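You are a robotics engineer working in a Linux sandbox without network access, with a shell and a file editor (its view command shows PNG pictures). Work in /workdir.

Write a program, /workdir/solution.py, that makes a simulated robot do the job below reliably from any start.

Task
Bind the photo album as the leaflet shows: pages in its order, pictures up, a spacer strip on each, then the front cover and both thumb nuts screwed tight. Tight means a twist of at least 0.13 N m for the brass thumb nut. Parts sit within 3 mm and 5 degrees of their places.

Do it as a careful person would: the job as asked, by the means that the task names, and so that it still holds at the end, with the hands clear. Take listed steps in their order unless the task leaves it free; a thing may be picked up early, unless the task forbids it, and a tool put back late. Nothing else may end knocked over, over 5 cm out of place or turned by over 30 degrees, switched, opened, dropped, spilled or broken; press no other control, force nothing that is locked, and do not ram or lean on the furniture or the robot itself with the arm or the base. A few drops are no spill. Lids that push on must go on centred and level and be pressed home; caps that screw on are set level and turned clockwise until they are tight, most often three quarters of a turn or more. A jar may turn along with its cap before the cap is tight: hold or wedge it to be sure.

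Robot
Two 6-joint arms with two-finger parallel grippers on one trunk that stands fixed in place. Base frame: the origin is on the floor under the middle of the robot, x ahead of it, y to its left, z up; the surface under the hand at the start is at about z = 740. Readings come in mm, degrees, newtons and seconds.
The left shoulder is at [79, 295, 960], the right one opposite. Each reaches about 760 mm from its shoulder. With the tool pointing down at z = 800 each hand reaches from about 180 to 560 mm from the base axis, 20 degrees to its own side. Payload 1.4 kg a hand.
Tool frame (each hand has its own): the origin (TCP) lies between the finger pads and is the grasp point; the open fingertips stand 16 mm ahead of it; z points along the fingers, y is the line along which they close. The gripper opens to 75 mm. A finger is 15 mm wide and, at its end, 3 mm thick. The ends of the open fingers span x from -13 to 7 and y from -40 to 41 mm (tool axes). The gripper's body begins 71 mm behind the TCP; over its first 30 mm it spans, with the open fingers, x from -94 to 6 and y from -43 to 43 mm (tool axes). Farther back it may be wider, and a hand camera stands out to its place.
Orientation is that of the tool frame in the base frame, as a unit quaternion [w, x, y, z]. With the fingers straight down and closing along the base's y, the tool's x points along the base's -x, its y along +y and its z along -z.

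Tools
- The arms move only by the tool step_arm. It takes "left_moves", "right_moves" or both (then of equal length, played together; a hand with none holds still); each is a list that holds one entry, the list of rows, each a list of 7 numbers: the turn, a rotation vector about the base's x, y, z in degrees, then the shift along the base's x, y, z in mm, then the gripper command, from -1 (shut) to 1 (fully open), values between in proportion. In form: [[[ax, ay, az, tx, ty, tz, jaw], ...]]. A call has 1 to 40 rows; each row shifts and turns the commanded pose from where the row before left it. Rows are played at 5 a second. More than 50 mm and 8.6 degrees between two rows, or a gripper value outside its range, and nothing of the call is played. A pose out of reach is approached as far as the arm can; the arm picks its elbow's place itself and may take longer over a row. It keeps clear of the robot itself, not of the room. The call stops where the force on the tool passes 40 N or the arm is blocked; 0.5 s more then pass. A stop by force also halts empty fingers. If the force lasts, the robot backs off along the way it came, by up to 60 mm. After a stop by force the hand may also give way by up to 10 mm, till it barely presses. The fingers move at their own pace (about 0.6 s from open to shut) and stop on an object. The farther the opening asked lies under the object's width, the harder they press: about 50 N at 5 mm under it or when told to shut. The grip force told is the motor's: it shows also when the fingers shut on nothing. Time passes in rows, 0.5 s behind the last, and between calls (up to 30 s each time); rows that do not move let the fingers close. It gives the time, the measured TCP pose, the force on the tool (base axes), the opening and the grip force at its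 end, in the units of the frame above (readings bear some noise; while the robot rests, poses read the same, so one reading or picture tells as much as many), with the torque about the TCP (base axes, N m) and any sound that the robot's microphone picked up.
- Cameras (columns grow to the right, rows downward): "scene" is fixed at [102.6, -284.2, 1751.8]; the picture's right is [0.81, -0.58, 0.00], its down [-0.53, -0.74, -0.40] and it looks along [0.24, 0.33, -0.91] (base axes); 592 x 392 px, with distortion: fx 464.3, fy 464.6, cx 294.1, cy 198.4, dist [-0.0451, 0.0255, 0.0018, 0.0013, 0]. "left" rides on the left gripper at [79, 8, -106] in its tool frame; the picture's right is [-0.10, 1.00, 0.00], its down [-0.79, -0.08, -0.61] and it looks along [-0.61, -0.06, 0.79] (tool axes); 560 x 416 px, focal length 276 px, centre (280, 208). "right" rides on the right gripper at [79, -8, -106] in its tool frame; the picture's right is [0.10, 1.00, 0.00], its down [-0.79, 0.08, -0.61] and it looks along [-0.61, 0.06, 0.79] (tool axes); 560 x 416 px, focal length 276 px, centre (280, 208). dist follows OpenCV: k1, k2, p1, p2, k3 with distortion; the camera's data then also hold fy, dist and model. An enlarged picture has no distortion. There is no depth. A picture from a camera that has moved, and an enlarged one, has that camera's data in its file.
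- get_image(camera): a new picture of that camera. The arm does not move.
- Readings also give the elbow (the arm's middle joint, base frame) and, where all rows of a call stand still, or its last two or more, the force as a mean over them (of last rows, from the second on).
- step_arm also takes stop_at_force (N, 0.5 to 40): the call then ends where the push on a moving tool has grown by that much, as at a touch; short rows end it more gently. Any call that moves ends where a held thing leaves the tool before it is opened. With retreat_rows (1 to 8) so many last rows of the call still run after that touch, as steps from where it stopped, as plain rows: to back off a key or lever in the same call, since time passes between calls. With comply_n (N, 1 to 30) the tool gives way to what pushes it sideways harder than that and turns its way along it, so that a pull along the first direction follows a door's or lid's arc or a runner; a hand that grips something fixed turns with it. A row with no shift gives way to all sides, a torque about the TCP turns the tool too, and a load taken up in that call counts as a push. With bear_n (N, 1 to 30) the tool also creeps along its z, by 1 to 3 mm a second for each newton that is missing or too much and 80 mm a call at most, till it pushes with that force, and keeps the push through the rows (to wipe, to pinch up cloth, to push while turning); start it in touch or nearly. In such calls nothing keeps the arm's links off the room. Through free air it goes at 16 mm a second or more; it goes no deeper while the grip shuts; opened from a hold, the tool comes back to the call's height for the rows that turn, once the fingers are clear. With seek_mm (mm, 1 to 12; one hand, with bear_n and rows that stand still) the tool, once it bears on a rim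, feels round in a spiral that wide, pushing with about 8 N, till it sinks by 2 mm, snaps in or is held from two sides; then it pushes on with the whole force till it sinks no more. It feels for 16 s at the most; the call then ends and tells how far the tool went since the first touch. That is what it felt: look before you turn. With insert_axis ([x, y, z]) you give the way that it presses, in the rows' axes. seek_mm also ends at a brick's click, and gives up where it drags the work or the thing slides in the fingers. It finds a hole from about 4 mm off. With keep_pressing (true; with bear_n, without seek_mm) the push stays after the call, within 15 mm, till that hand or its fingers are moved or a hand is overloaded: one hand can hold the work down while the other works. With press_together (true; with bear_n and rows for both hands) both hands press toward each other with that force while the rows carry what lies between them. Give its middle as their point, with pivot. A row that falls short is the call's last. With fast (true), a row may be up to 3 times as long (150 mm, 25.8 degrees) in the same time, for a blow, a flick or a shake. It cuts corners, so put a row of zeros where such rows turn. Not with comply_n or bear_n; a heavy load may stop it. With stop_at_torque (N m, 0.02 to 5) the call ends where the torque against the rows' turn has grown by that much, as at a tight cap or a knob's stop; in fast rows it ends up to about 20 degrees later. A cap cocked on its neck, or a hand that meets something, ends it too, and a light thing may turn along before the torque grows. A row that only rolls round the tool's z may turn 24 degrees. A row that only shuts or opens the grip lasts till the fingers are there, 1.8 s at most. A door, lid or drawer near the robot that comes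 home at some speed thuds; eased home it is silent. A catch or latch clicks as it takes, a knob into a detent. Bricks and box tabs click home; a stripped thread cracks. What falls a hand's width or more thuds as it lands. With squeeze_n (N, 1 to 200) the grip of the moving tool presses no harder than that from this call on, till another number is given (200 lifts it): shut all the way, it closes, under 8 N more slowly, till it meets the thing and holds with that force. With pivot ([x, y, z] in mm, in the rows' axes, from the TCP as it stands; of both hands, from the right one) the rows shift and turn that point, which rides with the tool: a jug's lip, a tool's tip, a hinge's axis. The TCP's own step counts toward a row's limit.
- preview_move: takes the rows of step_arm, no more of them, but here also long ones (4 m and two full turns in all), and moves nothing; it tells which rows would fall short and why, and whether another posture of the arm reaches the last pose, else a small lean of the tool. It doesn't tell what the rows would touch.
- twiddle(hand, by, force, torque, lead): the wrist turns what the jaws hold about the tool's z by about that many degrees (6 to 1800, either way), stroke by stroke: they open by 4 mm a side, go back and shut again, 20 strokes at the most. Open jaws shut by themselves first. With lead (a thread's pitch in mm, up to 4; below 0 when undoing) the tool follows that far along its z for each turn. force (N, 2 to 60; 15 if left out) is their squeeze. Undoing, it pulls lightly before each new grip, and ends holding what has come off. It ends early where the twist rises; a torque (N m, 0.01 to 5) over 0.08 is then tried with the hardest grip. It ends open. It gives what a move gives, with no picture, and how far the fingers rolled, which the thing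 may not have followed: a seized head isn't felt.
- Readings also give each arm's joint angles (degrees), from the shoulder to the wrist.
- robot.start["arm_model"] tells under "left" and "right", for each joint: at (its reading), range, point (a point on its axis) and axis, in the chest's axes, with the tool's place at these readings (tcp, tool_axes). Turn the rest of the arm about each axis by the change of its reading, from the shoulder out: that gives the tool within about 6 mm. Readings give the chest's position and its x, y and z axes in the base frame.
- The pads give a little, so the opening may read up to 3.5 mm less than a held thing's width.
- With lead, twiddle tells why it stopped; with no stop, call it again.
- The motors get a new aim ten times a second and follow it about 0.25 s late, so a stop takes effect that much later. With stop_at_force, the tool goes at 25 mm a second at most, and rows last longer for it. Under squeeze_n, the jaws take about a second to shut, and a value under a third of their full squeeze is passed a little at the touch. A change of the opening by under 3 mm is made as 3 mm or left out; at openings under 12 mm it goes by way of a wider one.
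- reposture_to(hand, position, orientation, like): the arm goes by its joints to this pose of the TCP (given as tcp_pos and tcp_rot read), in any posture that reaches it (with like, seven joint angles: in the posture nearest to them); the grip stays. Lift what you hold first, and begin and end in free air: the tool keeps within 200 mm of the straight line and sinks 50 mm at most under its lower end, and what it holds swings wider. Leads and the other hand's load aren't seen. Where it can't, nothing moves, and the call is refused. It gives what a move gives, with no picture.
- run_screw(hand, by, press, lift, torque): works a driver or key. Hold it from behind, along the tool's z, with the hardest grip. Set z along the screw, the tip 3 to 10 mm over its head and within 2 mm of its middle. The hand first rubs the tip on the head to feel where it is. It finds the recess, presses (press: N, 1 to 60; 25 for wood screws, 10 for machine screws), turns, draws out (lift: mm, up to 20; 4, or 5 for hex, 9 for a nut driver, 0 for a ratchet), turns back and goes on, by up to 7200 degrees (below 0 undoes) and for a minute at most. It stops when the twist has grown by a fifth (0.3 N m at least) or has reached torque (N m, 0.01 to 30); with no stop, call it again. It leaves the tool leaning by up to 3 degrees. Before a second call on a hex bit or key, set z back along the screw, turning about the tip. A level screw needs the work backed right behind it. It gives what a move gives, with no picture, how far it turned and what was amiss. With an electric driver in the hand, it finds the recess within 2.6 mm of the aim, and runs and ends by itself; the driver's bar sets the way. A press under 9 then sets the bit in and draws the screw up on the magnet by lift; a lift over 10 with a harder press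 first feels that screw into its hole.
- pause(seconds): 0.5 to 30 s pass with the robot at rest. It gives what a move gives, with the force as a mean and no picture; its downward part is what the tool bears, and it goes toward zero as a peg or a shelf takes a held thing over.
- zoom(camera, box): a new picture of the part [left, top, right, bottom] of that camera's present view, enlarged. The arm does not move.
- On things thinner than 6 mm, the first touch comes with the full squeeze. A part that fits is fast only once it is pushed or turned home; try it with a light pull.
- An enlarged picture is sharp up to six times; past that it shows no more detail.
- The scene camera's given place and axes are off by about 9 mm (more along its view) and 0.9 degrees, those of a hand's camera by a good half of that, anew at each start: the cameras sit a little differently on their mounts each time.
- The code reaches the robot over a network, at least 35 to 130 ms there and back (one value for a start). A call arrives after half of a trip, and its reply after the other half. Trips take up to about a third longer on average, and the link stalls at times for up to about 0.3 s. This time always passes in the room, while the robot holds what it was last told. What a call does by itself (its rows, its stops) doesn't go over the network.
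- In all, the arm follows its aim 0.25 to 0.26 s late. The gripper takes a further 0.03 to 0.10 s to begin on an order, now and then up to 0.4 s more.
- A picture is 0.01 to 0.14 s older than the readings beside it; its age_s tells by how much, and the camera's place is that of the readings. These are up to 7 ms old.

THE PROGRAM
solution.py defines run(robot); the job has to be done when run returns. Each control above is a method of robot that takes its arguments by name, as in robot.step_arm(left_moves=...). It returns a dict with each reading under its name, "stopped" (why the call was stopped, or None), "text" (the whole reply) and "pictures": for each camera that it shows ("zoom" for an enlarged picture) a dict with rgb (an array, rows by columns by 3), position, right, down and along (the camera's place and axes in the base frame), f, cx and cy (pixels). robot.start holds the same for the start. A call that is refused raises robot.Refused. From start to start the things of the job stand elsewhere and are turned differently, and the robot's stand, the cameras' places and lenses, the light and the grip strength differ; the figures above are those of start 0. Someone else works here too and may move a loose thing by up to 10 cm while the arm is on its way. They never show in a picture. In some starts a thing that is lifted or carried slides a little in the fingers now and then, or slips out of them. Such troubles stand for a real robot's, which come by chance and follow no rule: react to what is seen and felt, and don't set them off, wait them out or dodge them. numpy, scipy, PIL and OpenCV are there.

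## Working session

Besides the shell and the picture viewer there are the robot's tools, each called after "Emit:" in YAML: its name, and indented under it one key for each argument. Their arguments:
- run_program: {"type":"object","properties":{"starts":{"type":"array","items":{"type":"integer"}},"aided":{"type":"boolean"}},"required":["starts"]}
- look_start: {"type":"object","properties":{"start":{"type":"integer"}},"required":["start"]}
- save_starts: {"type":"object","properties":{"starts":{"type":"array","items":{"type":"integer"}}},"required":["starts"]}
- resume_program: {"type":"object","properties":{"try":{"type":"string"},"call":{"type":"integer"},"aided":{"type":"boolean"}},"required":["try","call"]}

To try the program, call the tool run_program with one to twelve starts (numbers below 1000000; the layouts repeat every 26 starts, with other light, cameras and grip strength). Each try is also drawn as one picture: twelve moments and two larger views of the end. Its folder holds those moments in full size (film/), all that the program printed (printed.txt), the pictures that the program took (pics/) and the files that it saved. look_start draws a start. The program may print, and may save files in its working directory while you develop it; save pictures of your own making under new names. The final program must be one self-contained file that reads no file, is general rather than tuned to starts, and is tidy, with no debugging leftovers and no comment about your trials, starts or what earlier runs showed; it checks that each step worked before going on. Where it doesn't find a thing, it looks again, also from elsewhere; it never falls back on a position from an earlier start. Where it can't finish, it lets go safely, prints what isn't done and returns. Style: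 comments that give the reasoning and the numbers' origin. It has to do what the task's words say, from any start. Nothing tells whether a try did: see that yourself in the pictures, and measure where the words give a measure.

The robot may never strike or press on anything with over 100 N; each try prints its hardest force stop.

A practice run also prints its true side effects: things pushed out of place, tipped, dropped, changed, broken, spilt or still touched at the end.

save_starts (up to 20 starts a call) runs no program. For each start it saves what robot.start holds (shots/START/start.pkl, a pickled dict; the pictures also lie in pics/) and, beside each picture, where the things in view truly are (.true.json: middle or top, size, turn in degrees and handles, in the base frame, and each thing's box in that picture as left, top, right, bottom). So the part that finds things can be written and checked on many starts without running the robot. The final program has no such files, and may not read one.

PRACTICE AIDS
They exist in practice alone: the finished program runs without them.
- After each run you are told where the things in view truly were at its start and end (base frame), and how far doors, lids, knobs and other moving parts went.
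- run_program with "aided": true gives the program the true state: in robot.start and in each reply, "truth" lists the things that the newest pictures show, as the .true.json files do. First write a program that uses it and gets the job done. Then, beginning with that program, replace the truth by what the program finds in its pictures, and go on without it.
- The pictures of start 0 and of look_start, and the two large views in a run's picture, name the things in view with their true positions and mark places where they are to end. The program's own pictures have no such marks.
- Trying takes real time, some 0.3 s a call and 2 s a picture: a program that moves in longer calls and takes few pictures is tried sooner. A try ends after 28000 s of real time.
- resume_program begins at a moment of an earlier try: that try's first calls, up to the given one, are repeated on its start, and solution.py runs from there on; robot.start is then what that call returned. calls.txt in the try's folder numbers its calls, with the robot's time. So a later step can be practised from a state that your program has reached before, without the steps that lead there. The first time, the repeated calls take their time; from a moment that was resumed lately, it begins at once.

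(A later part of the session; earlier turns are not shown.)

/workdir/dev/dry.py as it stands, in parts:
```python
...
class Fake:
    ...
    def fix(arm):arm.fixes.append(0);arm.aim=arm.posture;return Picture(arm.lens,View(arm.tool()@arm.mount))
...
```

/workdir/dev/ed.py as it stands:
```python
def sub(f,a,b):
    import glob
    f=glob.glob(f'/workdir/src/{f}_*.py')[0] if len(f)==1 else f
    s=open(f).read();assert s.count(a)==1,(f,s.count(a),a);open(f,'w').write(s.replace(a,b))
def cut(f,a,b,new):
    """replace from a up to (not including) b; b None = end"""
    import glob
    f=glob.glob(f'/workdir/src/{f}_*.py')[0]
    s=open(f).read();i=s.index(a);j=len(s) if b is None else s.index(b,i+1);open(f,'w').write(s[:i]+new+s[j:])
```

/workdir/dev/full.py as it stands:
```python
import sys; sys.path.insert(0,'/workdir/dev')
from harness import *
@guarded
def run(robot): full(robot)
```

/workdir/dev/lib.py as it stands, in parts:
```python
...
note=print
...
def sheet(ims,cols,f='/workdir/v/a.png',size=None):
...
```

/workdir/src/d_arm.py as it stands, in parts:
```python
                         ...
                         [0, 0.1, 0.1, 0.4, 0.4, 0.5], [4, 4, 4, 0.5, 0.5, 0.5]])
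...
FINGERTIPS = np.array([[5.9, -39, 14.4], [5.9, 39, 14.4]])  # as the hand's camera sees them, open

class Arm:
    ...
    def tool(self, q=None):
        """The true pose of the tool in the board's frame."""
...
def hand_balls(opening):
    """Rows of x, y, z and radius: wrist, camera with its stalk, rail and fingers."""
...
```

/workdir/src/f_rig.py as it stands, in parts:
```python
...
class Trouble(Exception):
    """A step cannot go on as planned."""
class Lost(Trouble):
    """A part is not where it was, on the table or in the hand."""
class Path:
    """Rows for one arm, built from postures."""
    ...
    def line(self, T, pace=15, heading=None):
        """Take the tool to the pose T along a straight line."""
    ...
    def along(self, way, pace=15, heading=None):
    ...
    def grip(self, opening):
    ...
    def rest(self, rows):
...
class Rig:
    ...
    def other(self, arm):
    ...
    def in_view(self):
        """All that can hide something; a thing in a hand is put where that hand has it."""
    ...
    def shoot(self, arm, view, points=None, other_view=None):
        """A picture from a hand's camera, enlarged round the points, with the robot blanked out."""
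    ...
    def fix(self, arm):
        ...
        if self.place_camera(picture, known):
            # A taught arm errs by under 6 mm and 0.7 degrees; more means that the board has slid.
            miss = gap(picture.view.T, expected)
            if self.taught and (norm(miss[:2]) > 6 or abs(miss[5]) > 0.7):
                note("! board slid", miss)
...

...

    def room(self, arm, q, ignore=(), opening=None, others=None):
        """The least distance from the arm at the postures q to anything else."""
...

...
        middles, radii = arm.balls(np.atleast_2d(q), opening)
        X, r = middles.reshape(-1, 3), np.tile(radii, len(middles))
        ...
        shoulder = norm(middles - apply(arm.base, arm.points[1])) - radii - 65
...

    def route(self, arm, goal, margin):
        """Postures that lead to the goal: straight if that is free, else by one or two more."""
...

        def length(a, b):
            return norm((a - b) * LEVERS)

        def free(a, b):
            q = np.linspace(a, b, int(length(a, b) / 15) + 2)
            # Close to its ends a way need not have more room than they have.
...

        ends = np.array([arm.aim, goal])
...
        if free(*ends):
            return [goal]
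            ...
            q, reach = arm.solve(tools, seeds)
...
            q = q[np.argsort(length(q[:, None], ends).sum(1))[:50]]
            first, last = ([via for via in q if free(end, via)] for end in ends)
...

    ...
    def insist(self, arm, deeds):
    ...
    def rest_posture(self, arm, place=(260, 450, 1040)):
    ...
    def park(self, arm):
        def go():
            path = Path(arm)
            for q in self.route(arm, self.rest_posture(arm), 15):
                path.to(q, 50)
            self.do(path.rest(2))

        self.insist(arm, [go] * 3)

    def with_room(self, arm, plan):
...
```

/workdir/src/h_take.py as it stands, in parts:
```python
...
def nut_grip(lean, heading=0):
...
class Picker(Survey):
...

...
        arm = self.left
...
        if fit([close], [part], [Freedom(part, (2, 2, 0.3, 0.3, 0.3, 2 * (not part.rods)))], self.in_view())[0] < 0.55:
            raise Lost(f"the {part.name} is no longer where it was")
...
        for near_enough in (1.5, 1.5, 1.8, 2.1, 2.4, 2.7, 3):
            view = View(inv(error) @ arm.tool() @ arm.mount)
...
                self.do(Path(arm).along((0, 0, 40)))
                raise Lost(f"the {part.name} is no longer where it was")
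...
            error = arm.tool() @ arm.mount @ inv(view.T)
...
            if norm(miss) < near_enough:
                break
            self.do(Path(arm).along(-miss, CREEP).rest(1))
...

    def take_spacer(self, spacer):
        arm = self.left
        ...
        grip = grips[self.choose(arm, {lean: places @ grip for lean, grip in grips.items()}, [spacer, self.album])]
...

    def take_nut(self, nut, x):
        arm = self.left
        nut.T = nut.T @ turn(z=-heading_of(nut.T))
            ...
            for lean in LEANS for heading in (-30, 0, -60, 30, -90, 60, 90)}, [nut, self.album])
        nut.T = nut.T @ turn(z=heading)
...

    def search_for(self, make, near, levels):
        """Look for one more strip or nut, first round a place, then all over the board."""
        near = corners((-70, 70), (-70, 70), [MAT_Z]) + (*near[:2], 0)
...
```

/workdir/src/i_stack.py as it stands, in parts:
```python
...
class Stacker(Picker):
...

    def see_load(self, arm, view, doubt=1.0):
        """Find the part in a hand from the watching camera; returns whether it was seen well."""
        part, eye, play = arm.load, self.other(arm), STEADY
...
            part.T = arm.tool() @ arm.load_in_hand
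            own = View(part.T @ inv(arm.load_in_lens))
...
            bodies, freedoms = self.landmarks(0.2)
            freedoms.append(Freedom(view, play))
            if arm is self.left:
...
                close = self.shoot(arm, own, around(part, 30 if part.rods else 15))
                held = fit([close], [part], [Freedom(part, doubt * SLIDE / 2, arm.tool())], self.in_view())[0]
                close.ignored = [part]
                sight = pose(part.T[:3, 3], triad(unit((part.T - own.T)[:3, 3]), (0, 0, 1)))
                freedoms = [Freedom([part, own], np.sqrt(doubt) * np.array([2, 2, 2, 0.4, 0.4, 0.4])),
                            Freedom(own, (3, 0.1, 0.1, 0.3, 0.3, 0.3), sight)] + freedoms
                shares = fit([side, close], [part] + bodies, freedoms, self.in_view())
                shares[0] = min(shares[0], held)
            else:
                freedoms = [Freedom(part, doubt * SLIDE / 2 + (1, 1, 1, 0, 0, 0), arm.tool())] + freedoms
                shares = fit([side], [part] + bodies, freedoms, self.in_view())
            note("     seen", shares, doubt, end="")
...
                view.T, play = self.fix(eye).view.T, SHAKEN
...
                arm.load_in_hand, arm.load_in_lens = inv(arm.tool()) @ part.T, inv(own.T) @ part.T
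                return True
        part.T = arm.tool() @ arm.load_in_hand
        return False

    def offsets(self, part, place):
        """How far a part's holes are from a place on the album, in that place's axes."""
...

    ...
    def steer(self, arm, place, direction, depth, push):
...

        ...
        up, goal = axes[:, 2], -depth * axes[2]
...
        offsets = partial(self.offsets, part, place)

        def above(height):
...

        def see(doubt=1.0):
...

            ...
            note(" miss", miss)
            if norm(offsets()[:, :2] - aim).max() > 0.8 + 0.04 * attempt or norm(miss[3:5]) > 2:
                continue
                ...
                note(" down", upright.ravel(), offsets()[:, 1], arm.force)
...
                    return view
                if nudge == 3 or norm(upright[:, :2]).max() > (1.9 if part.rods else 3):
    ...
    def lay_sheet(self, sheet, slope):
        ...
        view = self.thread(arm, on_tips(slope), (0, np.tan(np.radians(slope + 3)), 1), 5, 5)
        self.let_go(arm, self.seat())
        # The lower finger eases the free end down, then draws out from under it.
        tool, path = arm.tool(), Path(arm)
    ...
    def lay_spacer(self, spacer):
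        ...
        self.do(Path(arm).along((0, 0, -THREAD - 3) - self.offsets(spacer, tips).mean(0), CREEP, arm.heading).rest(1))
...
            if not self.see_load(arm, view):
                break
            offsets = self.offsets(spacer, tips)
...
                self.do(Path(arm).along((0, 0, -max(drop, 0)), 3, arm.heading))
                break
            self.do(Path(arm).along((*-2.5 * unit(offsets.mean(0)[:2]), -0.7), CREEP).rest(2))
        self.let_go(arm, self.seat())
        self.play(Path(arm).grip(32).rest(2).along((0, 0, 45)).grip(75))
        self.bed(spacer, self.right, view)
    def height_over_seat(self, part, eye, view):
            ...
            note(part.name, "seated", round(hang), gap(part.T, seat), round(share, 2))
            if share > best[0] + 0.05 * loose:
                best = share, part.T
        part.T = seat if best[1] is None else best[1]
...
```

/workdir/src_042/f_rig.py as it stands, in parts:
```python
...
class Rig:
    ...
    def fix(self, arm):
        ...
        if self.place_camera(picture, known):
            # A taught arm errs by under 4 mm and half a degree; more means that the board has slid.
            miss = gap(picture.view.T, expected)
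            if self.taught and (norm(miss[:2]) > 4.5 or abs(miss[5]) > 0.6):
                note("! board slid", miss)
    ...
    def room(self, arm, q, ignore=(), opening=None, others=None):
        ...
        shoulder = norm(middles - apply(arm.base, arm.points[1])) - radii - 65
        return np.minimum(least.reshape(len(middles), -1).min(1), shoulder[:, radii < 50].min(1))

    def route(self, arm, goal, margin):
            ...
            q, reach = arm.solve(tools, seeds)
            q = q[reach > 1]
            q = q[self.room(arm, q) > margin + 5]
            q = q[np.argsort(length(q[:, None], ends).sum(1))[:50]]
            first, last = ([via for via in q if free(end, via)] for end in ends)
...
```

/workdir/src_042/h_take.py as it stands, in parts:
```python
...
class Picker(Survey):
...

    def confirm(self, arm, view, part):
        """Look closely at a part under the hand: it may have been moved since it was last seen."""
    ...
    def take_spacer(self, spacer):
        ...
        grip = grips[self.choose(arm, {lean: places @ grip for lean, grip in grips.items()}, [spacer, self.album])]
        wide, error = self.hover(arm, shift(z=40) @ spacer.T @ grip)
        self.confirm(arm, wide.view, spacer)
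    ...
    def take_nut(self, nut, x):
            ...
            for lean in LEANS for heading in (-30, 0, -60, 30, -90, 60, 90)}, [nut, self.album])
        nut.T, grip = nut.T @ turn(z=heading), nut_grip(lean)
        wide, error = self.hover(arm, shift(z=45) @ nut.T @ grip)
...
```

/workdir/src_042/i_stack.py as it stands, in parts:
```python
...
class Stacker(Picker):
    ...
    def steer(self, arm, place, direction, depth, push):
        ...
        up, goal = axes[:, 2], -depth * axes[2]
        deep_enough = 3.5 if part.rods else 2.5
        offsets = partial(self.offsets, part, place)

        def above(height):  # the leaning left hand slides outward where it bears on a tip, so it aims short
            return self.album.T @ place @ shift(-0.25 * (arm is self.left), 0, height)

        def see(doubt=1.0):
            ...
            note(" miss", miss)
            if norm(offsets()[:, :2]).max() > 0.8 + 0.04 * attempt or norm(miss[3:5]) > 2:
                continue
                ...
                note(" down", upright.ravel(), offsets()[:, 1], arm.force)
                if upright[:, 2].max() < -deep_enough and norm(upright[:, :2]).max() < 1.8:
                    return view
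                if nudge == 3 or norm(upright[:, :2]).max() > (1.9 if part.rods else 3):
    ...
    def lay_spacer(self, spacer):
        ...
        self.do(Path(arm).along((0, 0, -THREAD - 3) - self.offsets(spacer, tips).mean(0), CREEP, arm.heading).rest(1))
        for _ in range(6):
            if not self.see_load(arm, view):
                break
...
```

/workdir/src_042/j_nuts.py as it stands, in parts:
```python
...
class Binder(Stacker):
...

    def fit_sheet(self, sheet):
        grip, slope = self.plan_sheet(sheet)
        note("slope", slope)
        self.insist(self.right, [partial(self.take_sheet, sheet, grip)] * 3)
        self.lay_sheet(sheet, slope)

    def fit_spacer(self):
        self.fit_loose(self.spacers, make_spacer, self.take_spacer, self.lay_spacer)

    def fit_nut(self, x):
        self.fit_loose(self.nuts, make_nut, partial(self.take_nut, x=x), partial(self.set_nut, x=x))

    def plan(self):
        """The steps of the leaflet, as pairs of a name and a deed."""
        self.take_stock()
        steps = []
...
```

```bash
cd /workdir && python - <<'EOF'
import sys;sys.path.insert(0,'dev')
from ed import *
# --- room per ball, routes with leeway for loads
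sub('f','''    def room(self, arm, q, ignore=(), opening=None, others=None):
        """The least distance from the arm at the postures q to anything else."""
''','''    def room(self, arm, q, ignore=(), opening=None, others=None):
        """The least distance from the arm at the postures q to anything else."""
        return self.gaps(arm, q, ignore, opening, others).min(1)

    def gaps(self, arm, q, ignore=(), opening=None, others=None):
        """Likewise for each of the arm's balls; `others` are postures of the other arm."""
''')
sub('f','''        return np.minimum(least.reshape(len(middles), -1).min(1), shoulder[:, radii < 50].min(1))
''','''        return np.minimum(least.reshape(len(middles), -1), np.where(radii < 50, shoulder, np.inf))
''')
cut('f','''        ends = np.array([arm.aim, goal])''','''        if free(*ends):''','''        def leeway(q):      # of the arm and of its load, which may have slid 25 mm in the fingers
            own, load = np.split(self.gaps(arm, q), [ARM_BALLS], 1)
            return np.c_[own.min(1), load.min(1, initial=np.inf) - 25]

        def length(a, b):
            return norm((a - b) * LEVERS)

        def free(a, b):
            q = np.linspace(a, b, int(length(a, b) / 15) + 2)
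            # Close to its ends a way need not have more room than they have.
            needed = np.minimum(margin, (tight - (1, 4) + 0.05 * length(q[:, None], ends)[..., None]).min(1))
            return all((leeway(q[k::3]) >= needed[k::3]).all() for k in range(min(3, len(q))))

        ends = np.array([arm.aim, goal])
        tight = leeway(ends)
''')
sub('f','''            q = q[reach > 1]
            q = q[self.room(arm, q) > margin + 5]
''','''            q = q[reach > 3]
            q = q[leeway(q).min(1) > margin + 5]
''')
sub('d','''FINGERTIPS =''','''ARM_BALLS = 68      # so many balls fill an arm; any further ones are its load
FINGERTIPS =''')
sub('f','''        path = Path(arm)
        for q in self.route(arm, self.rest_posture(arm), 15):
            path.to(q, 50)
        self.do(path.rest(2))
''','''        def go():
            path = Path(arm)
            for q in self.route(arm, self.rest_posture(arm), 15):
                path.to(q, 50)
            self.do(path.rest(2))

        self.insist(arm, [go] * 3)
''')
sub('f','''under 4 mm and half a degree; more''','''under 6 mm and 0.7 degrees; more''')
sub('f','> 4.5 or abs(miss[5]) > 0.6','> 6 or abs(miss[5]) > 0.7')
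# --- shared final approach
cut('h','    def confirm(self','    def take_spacer','''    def take_lying(self, part, grip, squeeze):
        """Take a strip or nut with the left hand. It may have been moved since it was last seen."""
        arm = self.left
        wide, error = self.hover(arm, shift(z=42) @ part.T @ grip)
        close = self.shoot(arm, wide.view, around(part, 12))
        if fit([close], [part], [Freedom(part, (2, 2, 0.3, 0.3, 0.3, 2 * (not part.rods)))], self.in_view())[0] < 0.55:
            raise Lost(f"the {part.name} is no longer where it was")
        self.do(Path(arm).grip(42).line(error @ shift(z=3) @ part.T @ grip, 5).rest(1))
        # The pads are narrow and the arm lands 2 mm off, so the last of the way is steered by sight.
        for near_enough in (1.5, 1.5, 1.8, 2.1, 2.4, 2.7, 3):
            view = View(inv(error) @ arm.tool() @ arm.mount)
            close = self.shoot(arm, view, around(part, 8))
            if fit([close], [part], [Freedom(view, (2, 2, 2, 0, 0, 0.2), part.T)], self.in_view())[0] < 0.5:
                self.do(Path(arm).along((0, 0, 40)))
                raise Lost(f"the {part.name} is no longer where it was")
            miss = gap(view.T @ inv(arm.mount), part.T @ grip)[:3]
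            error = arm.tool() @ arm.mount @ inv(view.T)
            note("  grip miss", miss, end="")
            if norm(miss) < near_enough:
                break
            self.do(Path(arm).along(-miss, CREEP).rest(1))
        self.lift(arm, part, error, squeeze, (0, 0, 42))

''')
cut('h','''        wide, error = self.hover(arm, shift(z=40) @ spacer.T''','\n    def take_nut','''        self.take_lying(spacer, grip, 15)
''')
cut('h','''        nut.T, grip = nut.T @ turn(z=heading)''','\n    def search_for','''        nut.T = nut.T @ turn(z=heading)
        self.take_lying(nut, nut_grip(lean), 20)
''')
# --- see_load
cut('i','    def see_load','    def offsets','''    def see_load(self, arm, view, doubt=1.0):
        """Find the part in a hand from the watching camera; returns whether it was seen well."""
        part, eye, play = arm.load, self.other(arm), STEADY
        for doubt in (doubt, 2 * doubt + 1, 7):
            part.T = arm.tool() @ arm.load_in_hand
            own = View(part.T @ inv(arm.load_in_lens))
            holes = apply(part.T, corners((-45, 45), (-12, 12), (0, 3)))
            side = self.shoot(eye, view, around(part, 22) if part.rods else np.vstack([SPINE, holes]), own)
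            bodies, freedoms = self.landmarks(0.2)
            freedoms.append(Freedom(view, play))
            if arm is self.left:
                # This hand's own camera sees its load too (the other one has a sheet edge on).
                # It tells well in which direction the part is, but poorly how far away.
                close = self.shoot(arm, own, around(part, 30 if part.rods else 15))
                held = fit([close], [part], [Freedom(part, doubt * SLIDE / 2, arm.tool())], self.in_view())[0]
                close.ignored = [part]
                sight = pose(part.T[:3, 3], triad(unit((part.T - own.T)[:3, 3]), (0, 0, 1)))
                freedoms = [Freedom([part, own], np.sqrt(doubt) * np.array([2, 2, 2, 0.4, 0.4, 0.4])),
                            Freedom(own, (3, 0.1, 0.1, 0.3, 0.3, 0.3), sight)] + freedoms
                shares = fit([side, close], [part] + bodies, freedoms, self.in_view())
                shares[0] = min(shares[0], held)
            else:
                freedoms = [Freedom(part, doubt * SLIDE / 2 + (1, 1, 1, 0, 0, 0), arm.tool())] + freedoms
                shares = fit([side], [part] + bodies, freedoms, self.in_view())
            note("     seen", shares, doubt, end="")
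            if np.median(shares[1:]) < 0.6:     # the landmarks do not fit: they or the camera have shifted
                view.T, play = self.fix(eye).view.T, SHAKEN
            elif shares[0] > 0.55:
                arm.load_in_hand, arm.load_in_lens = inv(arm.tool()) @ part.T, inv(own.T) @ part.T
                return True
        part.T = arm.tool() @ arm.load_in_hand
        return False

''')
sub('i','''        deep_enough = 3.5 if part.rods else 2.5
''','''        # The leaning left hand drifts outward as it sinks, so it aims a little short.
        aim = np.array([-0.35 * (arm is self.left), 0])
''')
sub('i','''        def above(height):  # the leaning left hand slides outward where it bears on a tip, so it aims short
            return self.album.T @ place @ shift(-0.25 * (arm is self.left), 0, height)
''','''        def above(height):
            return self.album.T @ place @ shift(*aim, height)
''')
sub('i','if norm(offsets()[:, :2]).max() > 0.8','if norm(offsets()[:, :2] - aim).max() > 0.8')
sub('i','''                if upright[:, 2].max() < -deep_enough and norm(upright[:, :2]).max() < 1.8:
''','''                # A part that rests on a tip's chamfer gets 1 mm down at most.
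                if upright[:, 2].max() < -2.3 and norm(upright[:, :2]).max() < 1.9:
''')
cut('i','''        for _ in range(6):
            if not self.see_load''','''        self.let_go(arm, self.seat())
        self.play(Path(arm).grip(32)''','''        for _ in range(5):
            if not self.see_load(arm, view):
                break
            offsets = self.offsets(spacer, tips)
            # The fingertips reach under the strip and must stay off the page; its photo is 3 mm high.
            fingertips = apply(spacer.T @ inv(arm.mount @ arm.load_in_lens), corners((-6, 5), [0], [16]))
            drop = fingertips[:, 2].min() - self.seat()[2, 3] - 4.5
            note(" sink", offsets.ravel(), round(drop, 1))
            if offsets[:, 2].max() < -THREAD - 1 or drop < -3.5:
                self.do(Path(arm).along((0, 0, -max(drop, 0)), 3, arm.heading))
                break
            self.do(Path(arm).along((*-2.5 * unit(offsets.mean(0)[:2]), -0.7), CREEP).rest(2))
''')
EOF
cd dev; python - <<'EOF'
from lib import *
print(len(hand_balls(30))+14)
EOF
cat dry.py
```

```text
68
import lib,json,sys
from lib import *
LAY=(0,3,1,4,15,19,8,5,2,21)
class Fake:
    Refused=ValueError
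    def __init__(s,st):
        s.start=st;s.a={h:Arm(st,h) for h in('left','right')};s.last=dict(st);s.last['stopped']=None;s.last['text']='';s.t=0;s.n=0
    def step_arm(s,**kw):
        s.n+=1
        for h,a in s.a.items():
            for r in kw.get(h+'_moves',[[]])[0]:
                assert norm(r[:3])<=8.6 and norm(r[3:6])<=50 and abs(r[6])<=1
                a.command=pose(a.command[:3,3]+r[3:6],turn(*r[:3])@a.command);q,m=a.solve(a.command,a.angles);s.t+=.2
                if norm(gap(a.tool(q),a.command)[:3])>3:print('  short',h,q)
                a.angles=q;a.opening=37.5*(r[6]+1)
            x,y,z,w=Rotation.from_matrix(a.command[:3,:3]).as_quat()
            s.last.update({h+'_tcp_pos':a.command[:3,3],h+'_tcp_rot':[w,x,y,z],h+'_joint angles':np.insert(a.angles,2,0),h+'_opening':max(a.opening,20.5 if h=='left' else 2.5)})
        return s.last
    def get_image(s,camera):return s.start
    def zoom(s,camera,box):return dict(pictures=dict(zoom=s.start['pictures'][camera]))
def make(s,cls):
    st=pickle.load(open(f'/workdir/shots/{s}/start.pkl','rb'));r=cls(Fake(st))
    th=json.load(open(f'/workdir/shots/{s}/pics/000_scene.true.json'))['things']
    t=[x for x in th if 'front' in x['name']][0]['centre'];A=np.array([t[0]+105,t[1]+335,0])
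    for a in r.arms:a.stand=pose(-A);a.update()
    r.trunk.T=pose(-A);r.A=A;r.find_board=lambda:None
    def fix(arm):arm.fixes.append(0);arm.aim=arm.posture;return Picture(arm.lens,View(arm.tool()@arm.mount))
    r.fix=fix
    def name(u,p):
        r.sheets=u
        r.scene=[b for b in r.scene if b not in r.sheets]
        r.sheets={c:make_sheet(c,b.T) for b,c in zip(r.sheets,('orange','pink','green','yellow','purple','navy'))};r.scene+=r.sheets.values()
    r.name_sheets=name
    def spot(arm,p,make,level,count):
        level=level[0]
        P=[make(shift(*(np.array(x['centre'])-A)[:2],level)) for x in th if ('nut' if make is make_nut else 'spacer') in x['name']]
        if make is make_spacer:P=[make(shift(x,y,level)) for x,y in((20,135),(20,195),(20,255),(-115,205),(-115,260))]
        elif len(P)<2:P=[make(shift(-130,y,level)) for y in(80,140)]
        r.scene+=P[:count];return P[:count]
    r.spot=spot
    def leaf():r.scene.append(make_leaflet(leaflet_pose(195,0,749,12*(-1)**s)));return ['pink','yellow','green','orange','purple']
    r.read_leaflet=leaf;r.gap_under=lambda n,x:(r.watch(r.left,(0,1,.7)),0)[1]
    return r
lib.fit=lambda p,b,*a,**k:np.ones(len(b))
lib.TWIST=-1;lib.note=lambda *a,**k:None
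_t=Screwing.tighten
def tg(s):print('  strokes',s.lean,s.first,s.last,end='');s.free=[0];_t(s);return .3
Screwing.tighten=tg;Screwing.run_down=lambda s:0;lib.print=lambda *a:None
if __name__=='__main__':
    import traceback
    for s in map(int,sys.argv[1:]) if sys.argv[1:] else LAY:
        j=make(s,Binder);t=time.time();pk=j.park
        j.park=lambda a:(print('  park',a.side[0],len(j.to_do),end=''),pk(a))
        try:
            j.bind();j.stack.pop();j.press_home(j.sheets['navy']);[j.stand_clear(a) for a in j.arms]
        except Trouble as e:print(e,j.to_do[0],[f.name for f in traceback.extract_tb(e.__traceback__)][2:])
        print('\n',s,j.A,round(j.robot.t),round(time.time()-t,1),flush=True)
```

```bash
cd /workdir && python - <<'EOF'
import sys;sys.path.insert(0,'dev')
from ed import *
sub('i','.grip(32).rest(2)','.grip(29).rest(2)')
cut('j','    def fit_sheet','    def fit_spacer','''    def fit_sheet(self, sheet):
        """Take a sheet and put it on; one that slips as it is lifted falls back into its rack."""
        (grip, slope), in_rack = self.plan_sheet(sheet), sheet.T
        note("slope", slope)
        for _ in range(3):
            try:
                self.insist(self.right, [partial(self.take_sheet, sheet, grip)] * 3)
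                return self.lay_sheet(sheet, slope)
            except Lost as why:
                print(f"Looking again, as {why}.")
                if self.right.load is not None:
                    self.let_go(self.right, in_rack)
        raise Trouble(f"the {sheet.name} gets lost again and again")

''')
EOF
grep -h seated runs/042_*/log.txt | python -c "
import sys,re,numpy as np
R=np.array([[float(x) for x in re.search(r'seated (\d+) \[(.*)\] (.*)',l).expand(r'\1 \2 \3').split()] for l in sys.stdin])
g=R[(R[:,0]==0)];print(len(g),np.percentile(g[:,3],[0,5,50,95,100]),np.percentile(g[:,7],[0,5,50]))"
cd dev; export OMP_NUM_THREADS=1; (python dry.py 0 3 1 4 15 > /tmp/d1 2>&1 &  python dry.py 19 8 5 2 21 > /tmp/d2 2>&1; wait); cat /tmp/d1 /tmp/d2
```

```text
117 [-2.05  -0.684  0.34   1.218  1.78 ] [0.64 0.71 0.9 ]
  park l 12  park l 10  park r 3  strokes 14 65 -120  park r 2  strokes 14 60 -120  park r 1  strokes 14 65 -120  park l 0  park r 0
 0 [435.  45.   0.] 599 28.6
  park r 3  strokes 14 65 -115  park r 2  strokes 14 65 -120  park r 1  strokes 14 65 -115  park l 0  park r 0
 3 [435.  95.   0.] 591 26.7
  park r 3  strokes 20 45 -100  park r 2  strokes 14 60 -120  park r 1  strokes 20 45 -100  park l 0  park r 0
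 1 [485.  -5.   0.] 599 25.1
  park r 3  strokes 14 65 -120  park r 2  strokes 14 65 -120  park r 1  strokes 14 65 -120  park l 0  park r 0
 4 [485.  45.   0.] 583 26.4
  park l 14  park r 3  strokes 14 65 -115  park r 2  strokes 14 65 -115  park r 1  strokes 14 65 -115  park l 0  park r 0
 15 [485.  95.   0.] 587 27.8
  park r 3  strokes 14 70 -110  park r 2  strokes 14 70 -115  park r 1  strokes 14 70 -110  park l 0  park r 0
 19 [485. 145.   0.] 585 24.9
  park r 3  strokes 38 20 -80  park r 2  strokes 26 35 -100  park r 1  strokes 38 20 -80  park l 0  park r 0
 8 [535. -55.   0.] 602 26.0
  park r 3  strokes 32 30 -80  park r 2  strokes 14 60 -120  park r 1  strokes 32 30 -80  park l 0  park r 0
 5 [535.  -5.   0.] 604 26.3
  park r 3  strokes 32 45 -85  park r 2  strokes 14 65 -120  park r 1  strokes 32 45 -85  park l 0  park r 0
 2 [535.  45.   0.] 597 24.7
  park r 3  strokes 26 55 -85  park r 2  strokes 14 65 -115  park r 1  strokes 26 55 -85  park l 0  park r 0
 21 [535.  95.   0.] 589 25.3
```

```bash
cd /workdir && python - <<'EOF'
import sys;sys.path.insert(0,'dev')
from ed import *
sub('i','''            if share > best[0] + 0.05 * loose:
''','''            if share > best[0] + 0.05 * loose and part.T[2, 3] > seat[2, 3] - 3:    # else it is the last of its kind
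''')
EOF
cp dev/full.py solution.py; df -h /workdir | tail -1
```

```text
/dev/vda        252G  7.3G   74G   9% /
```

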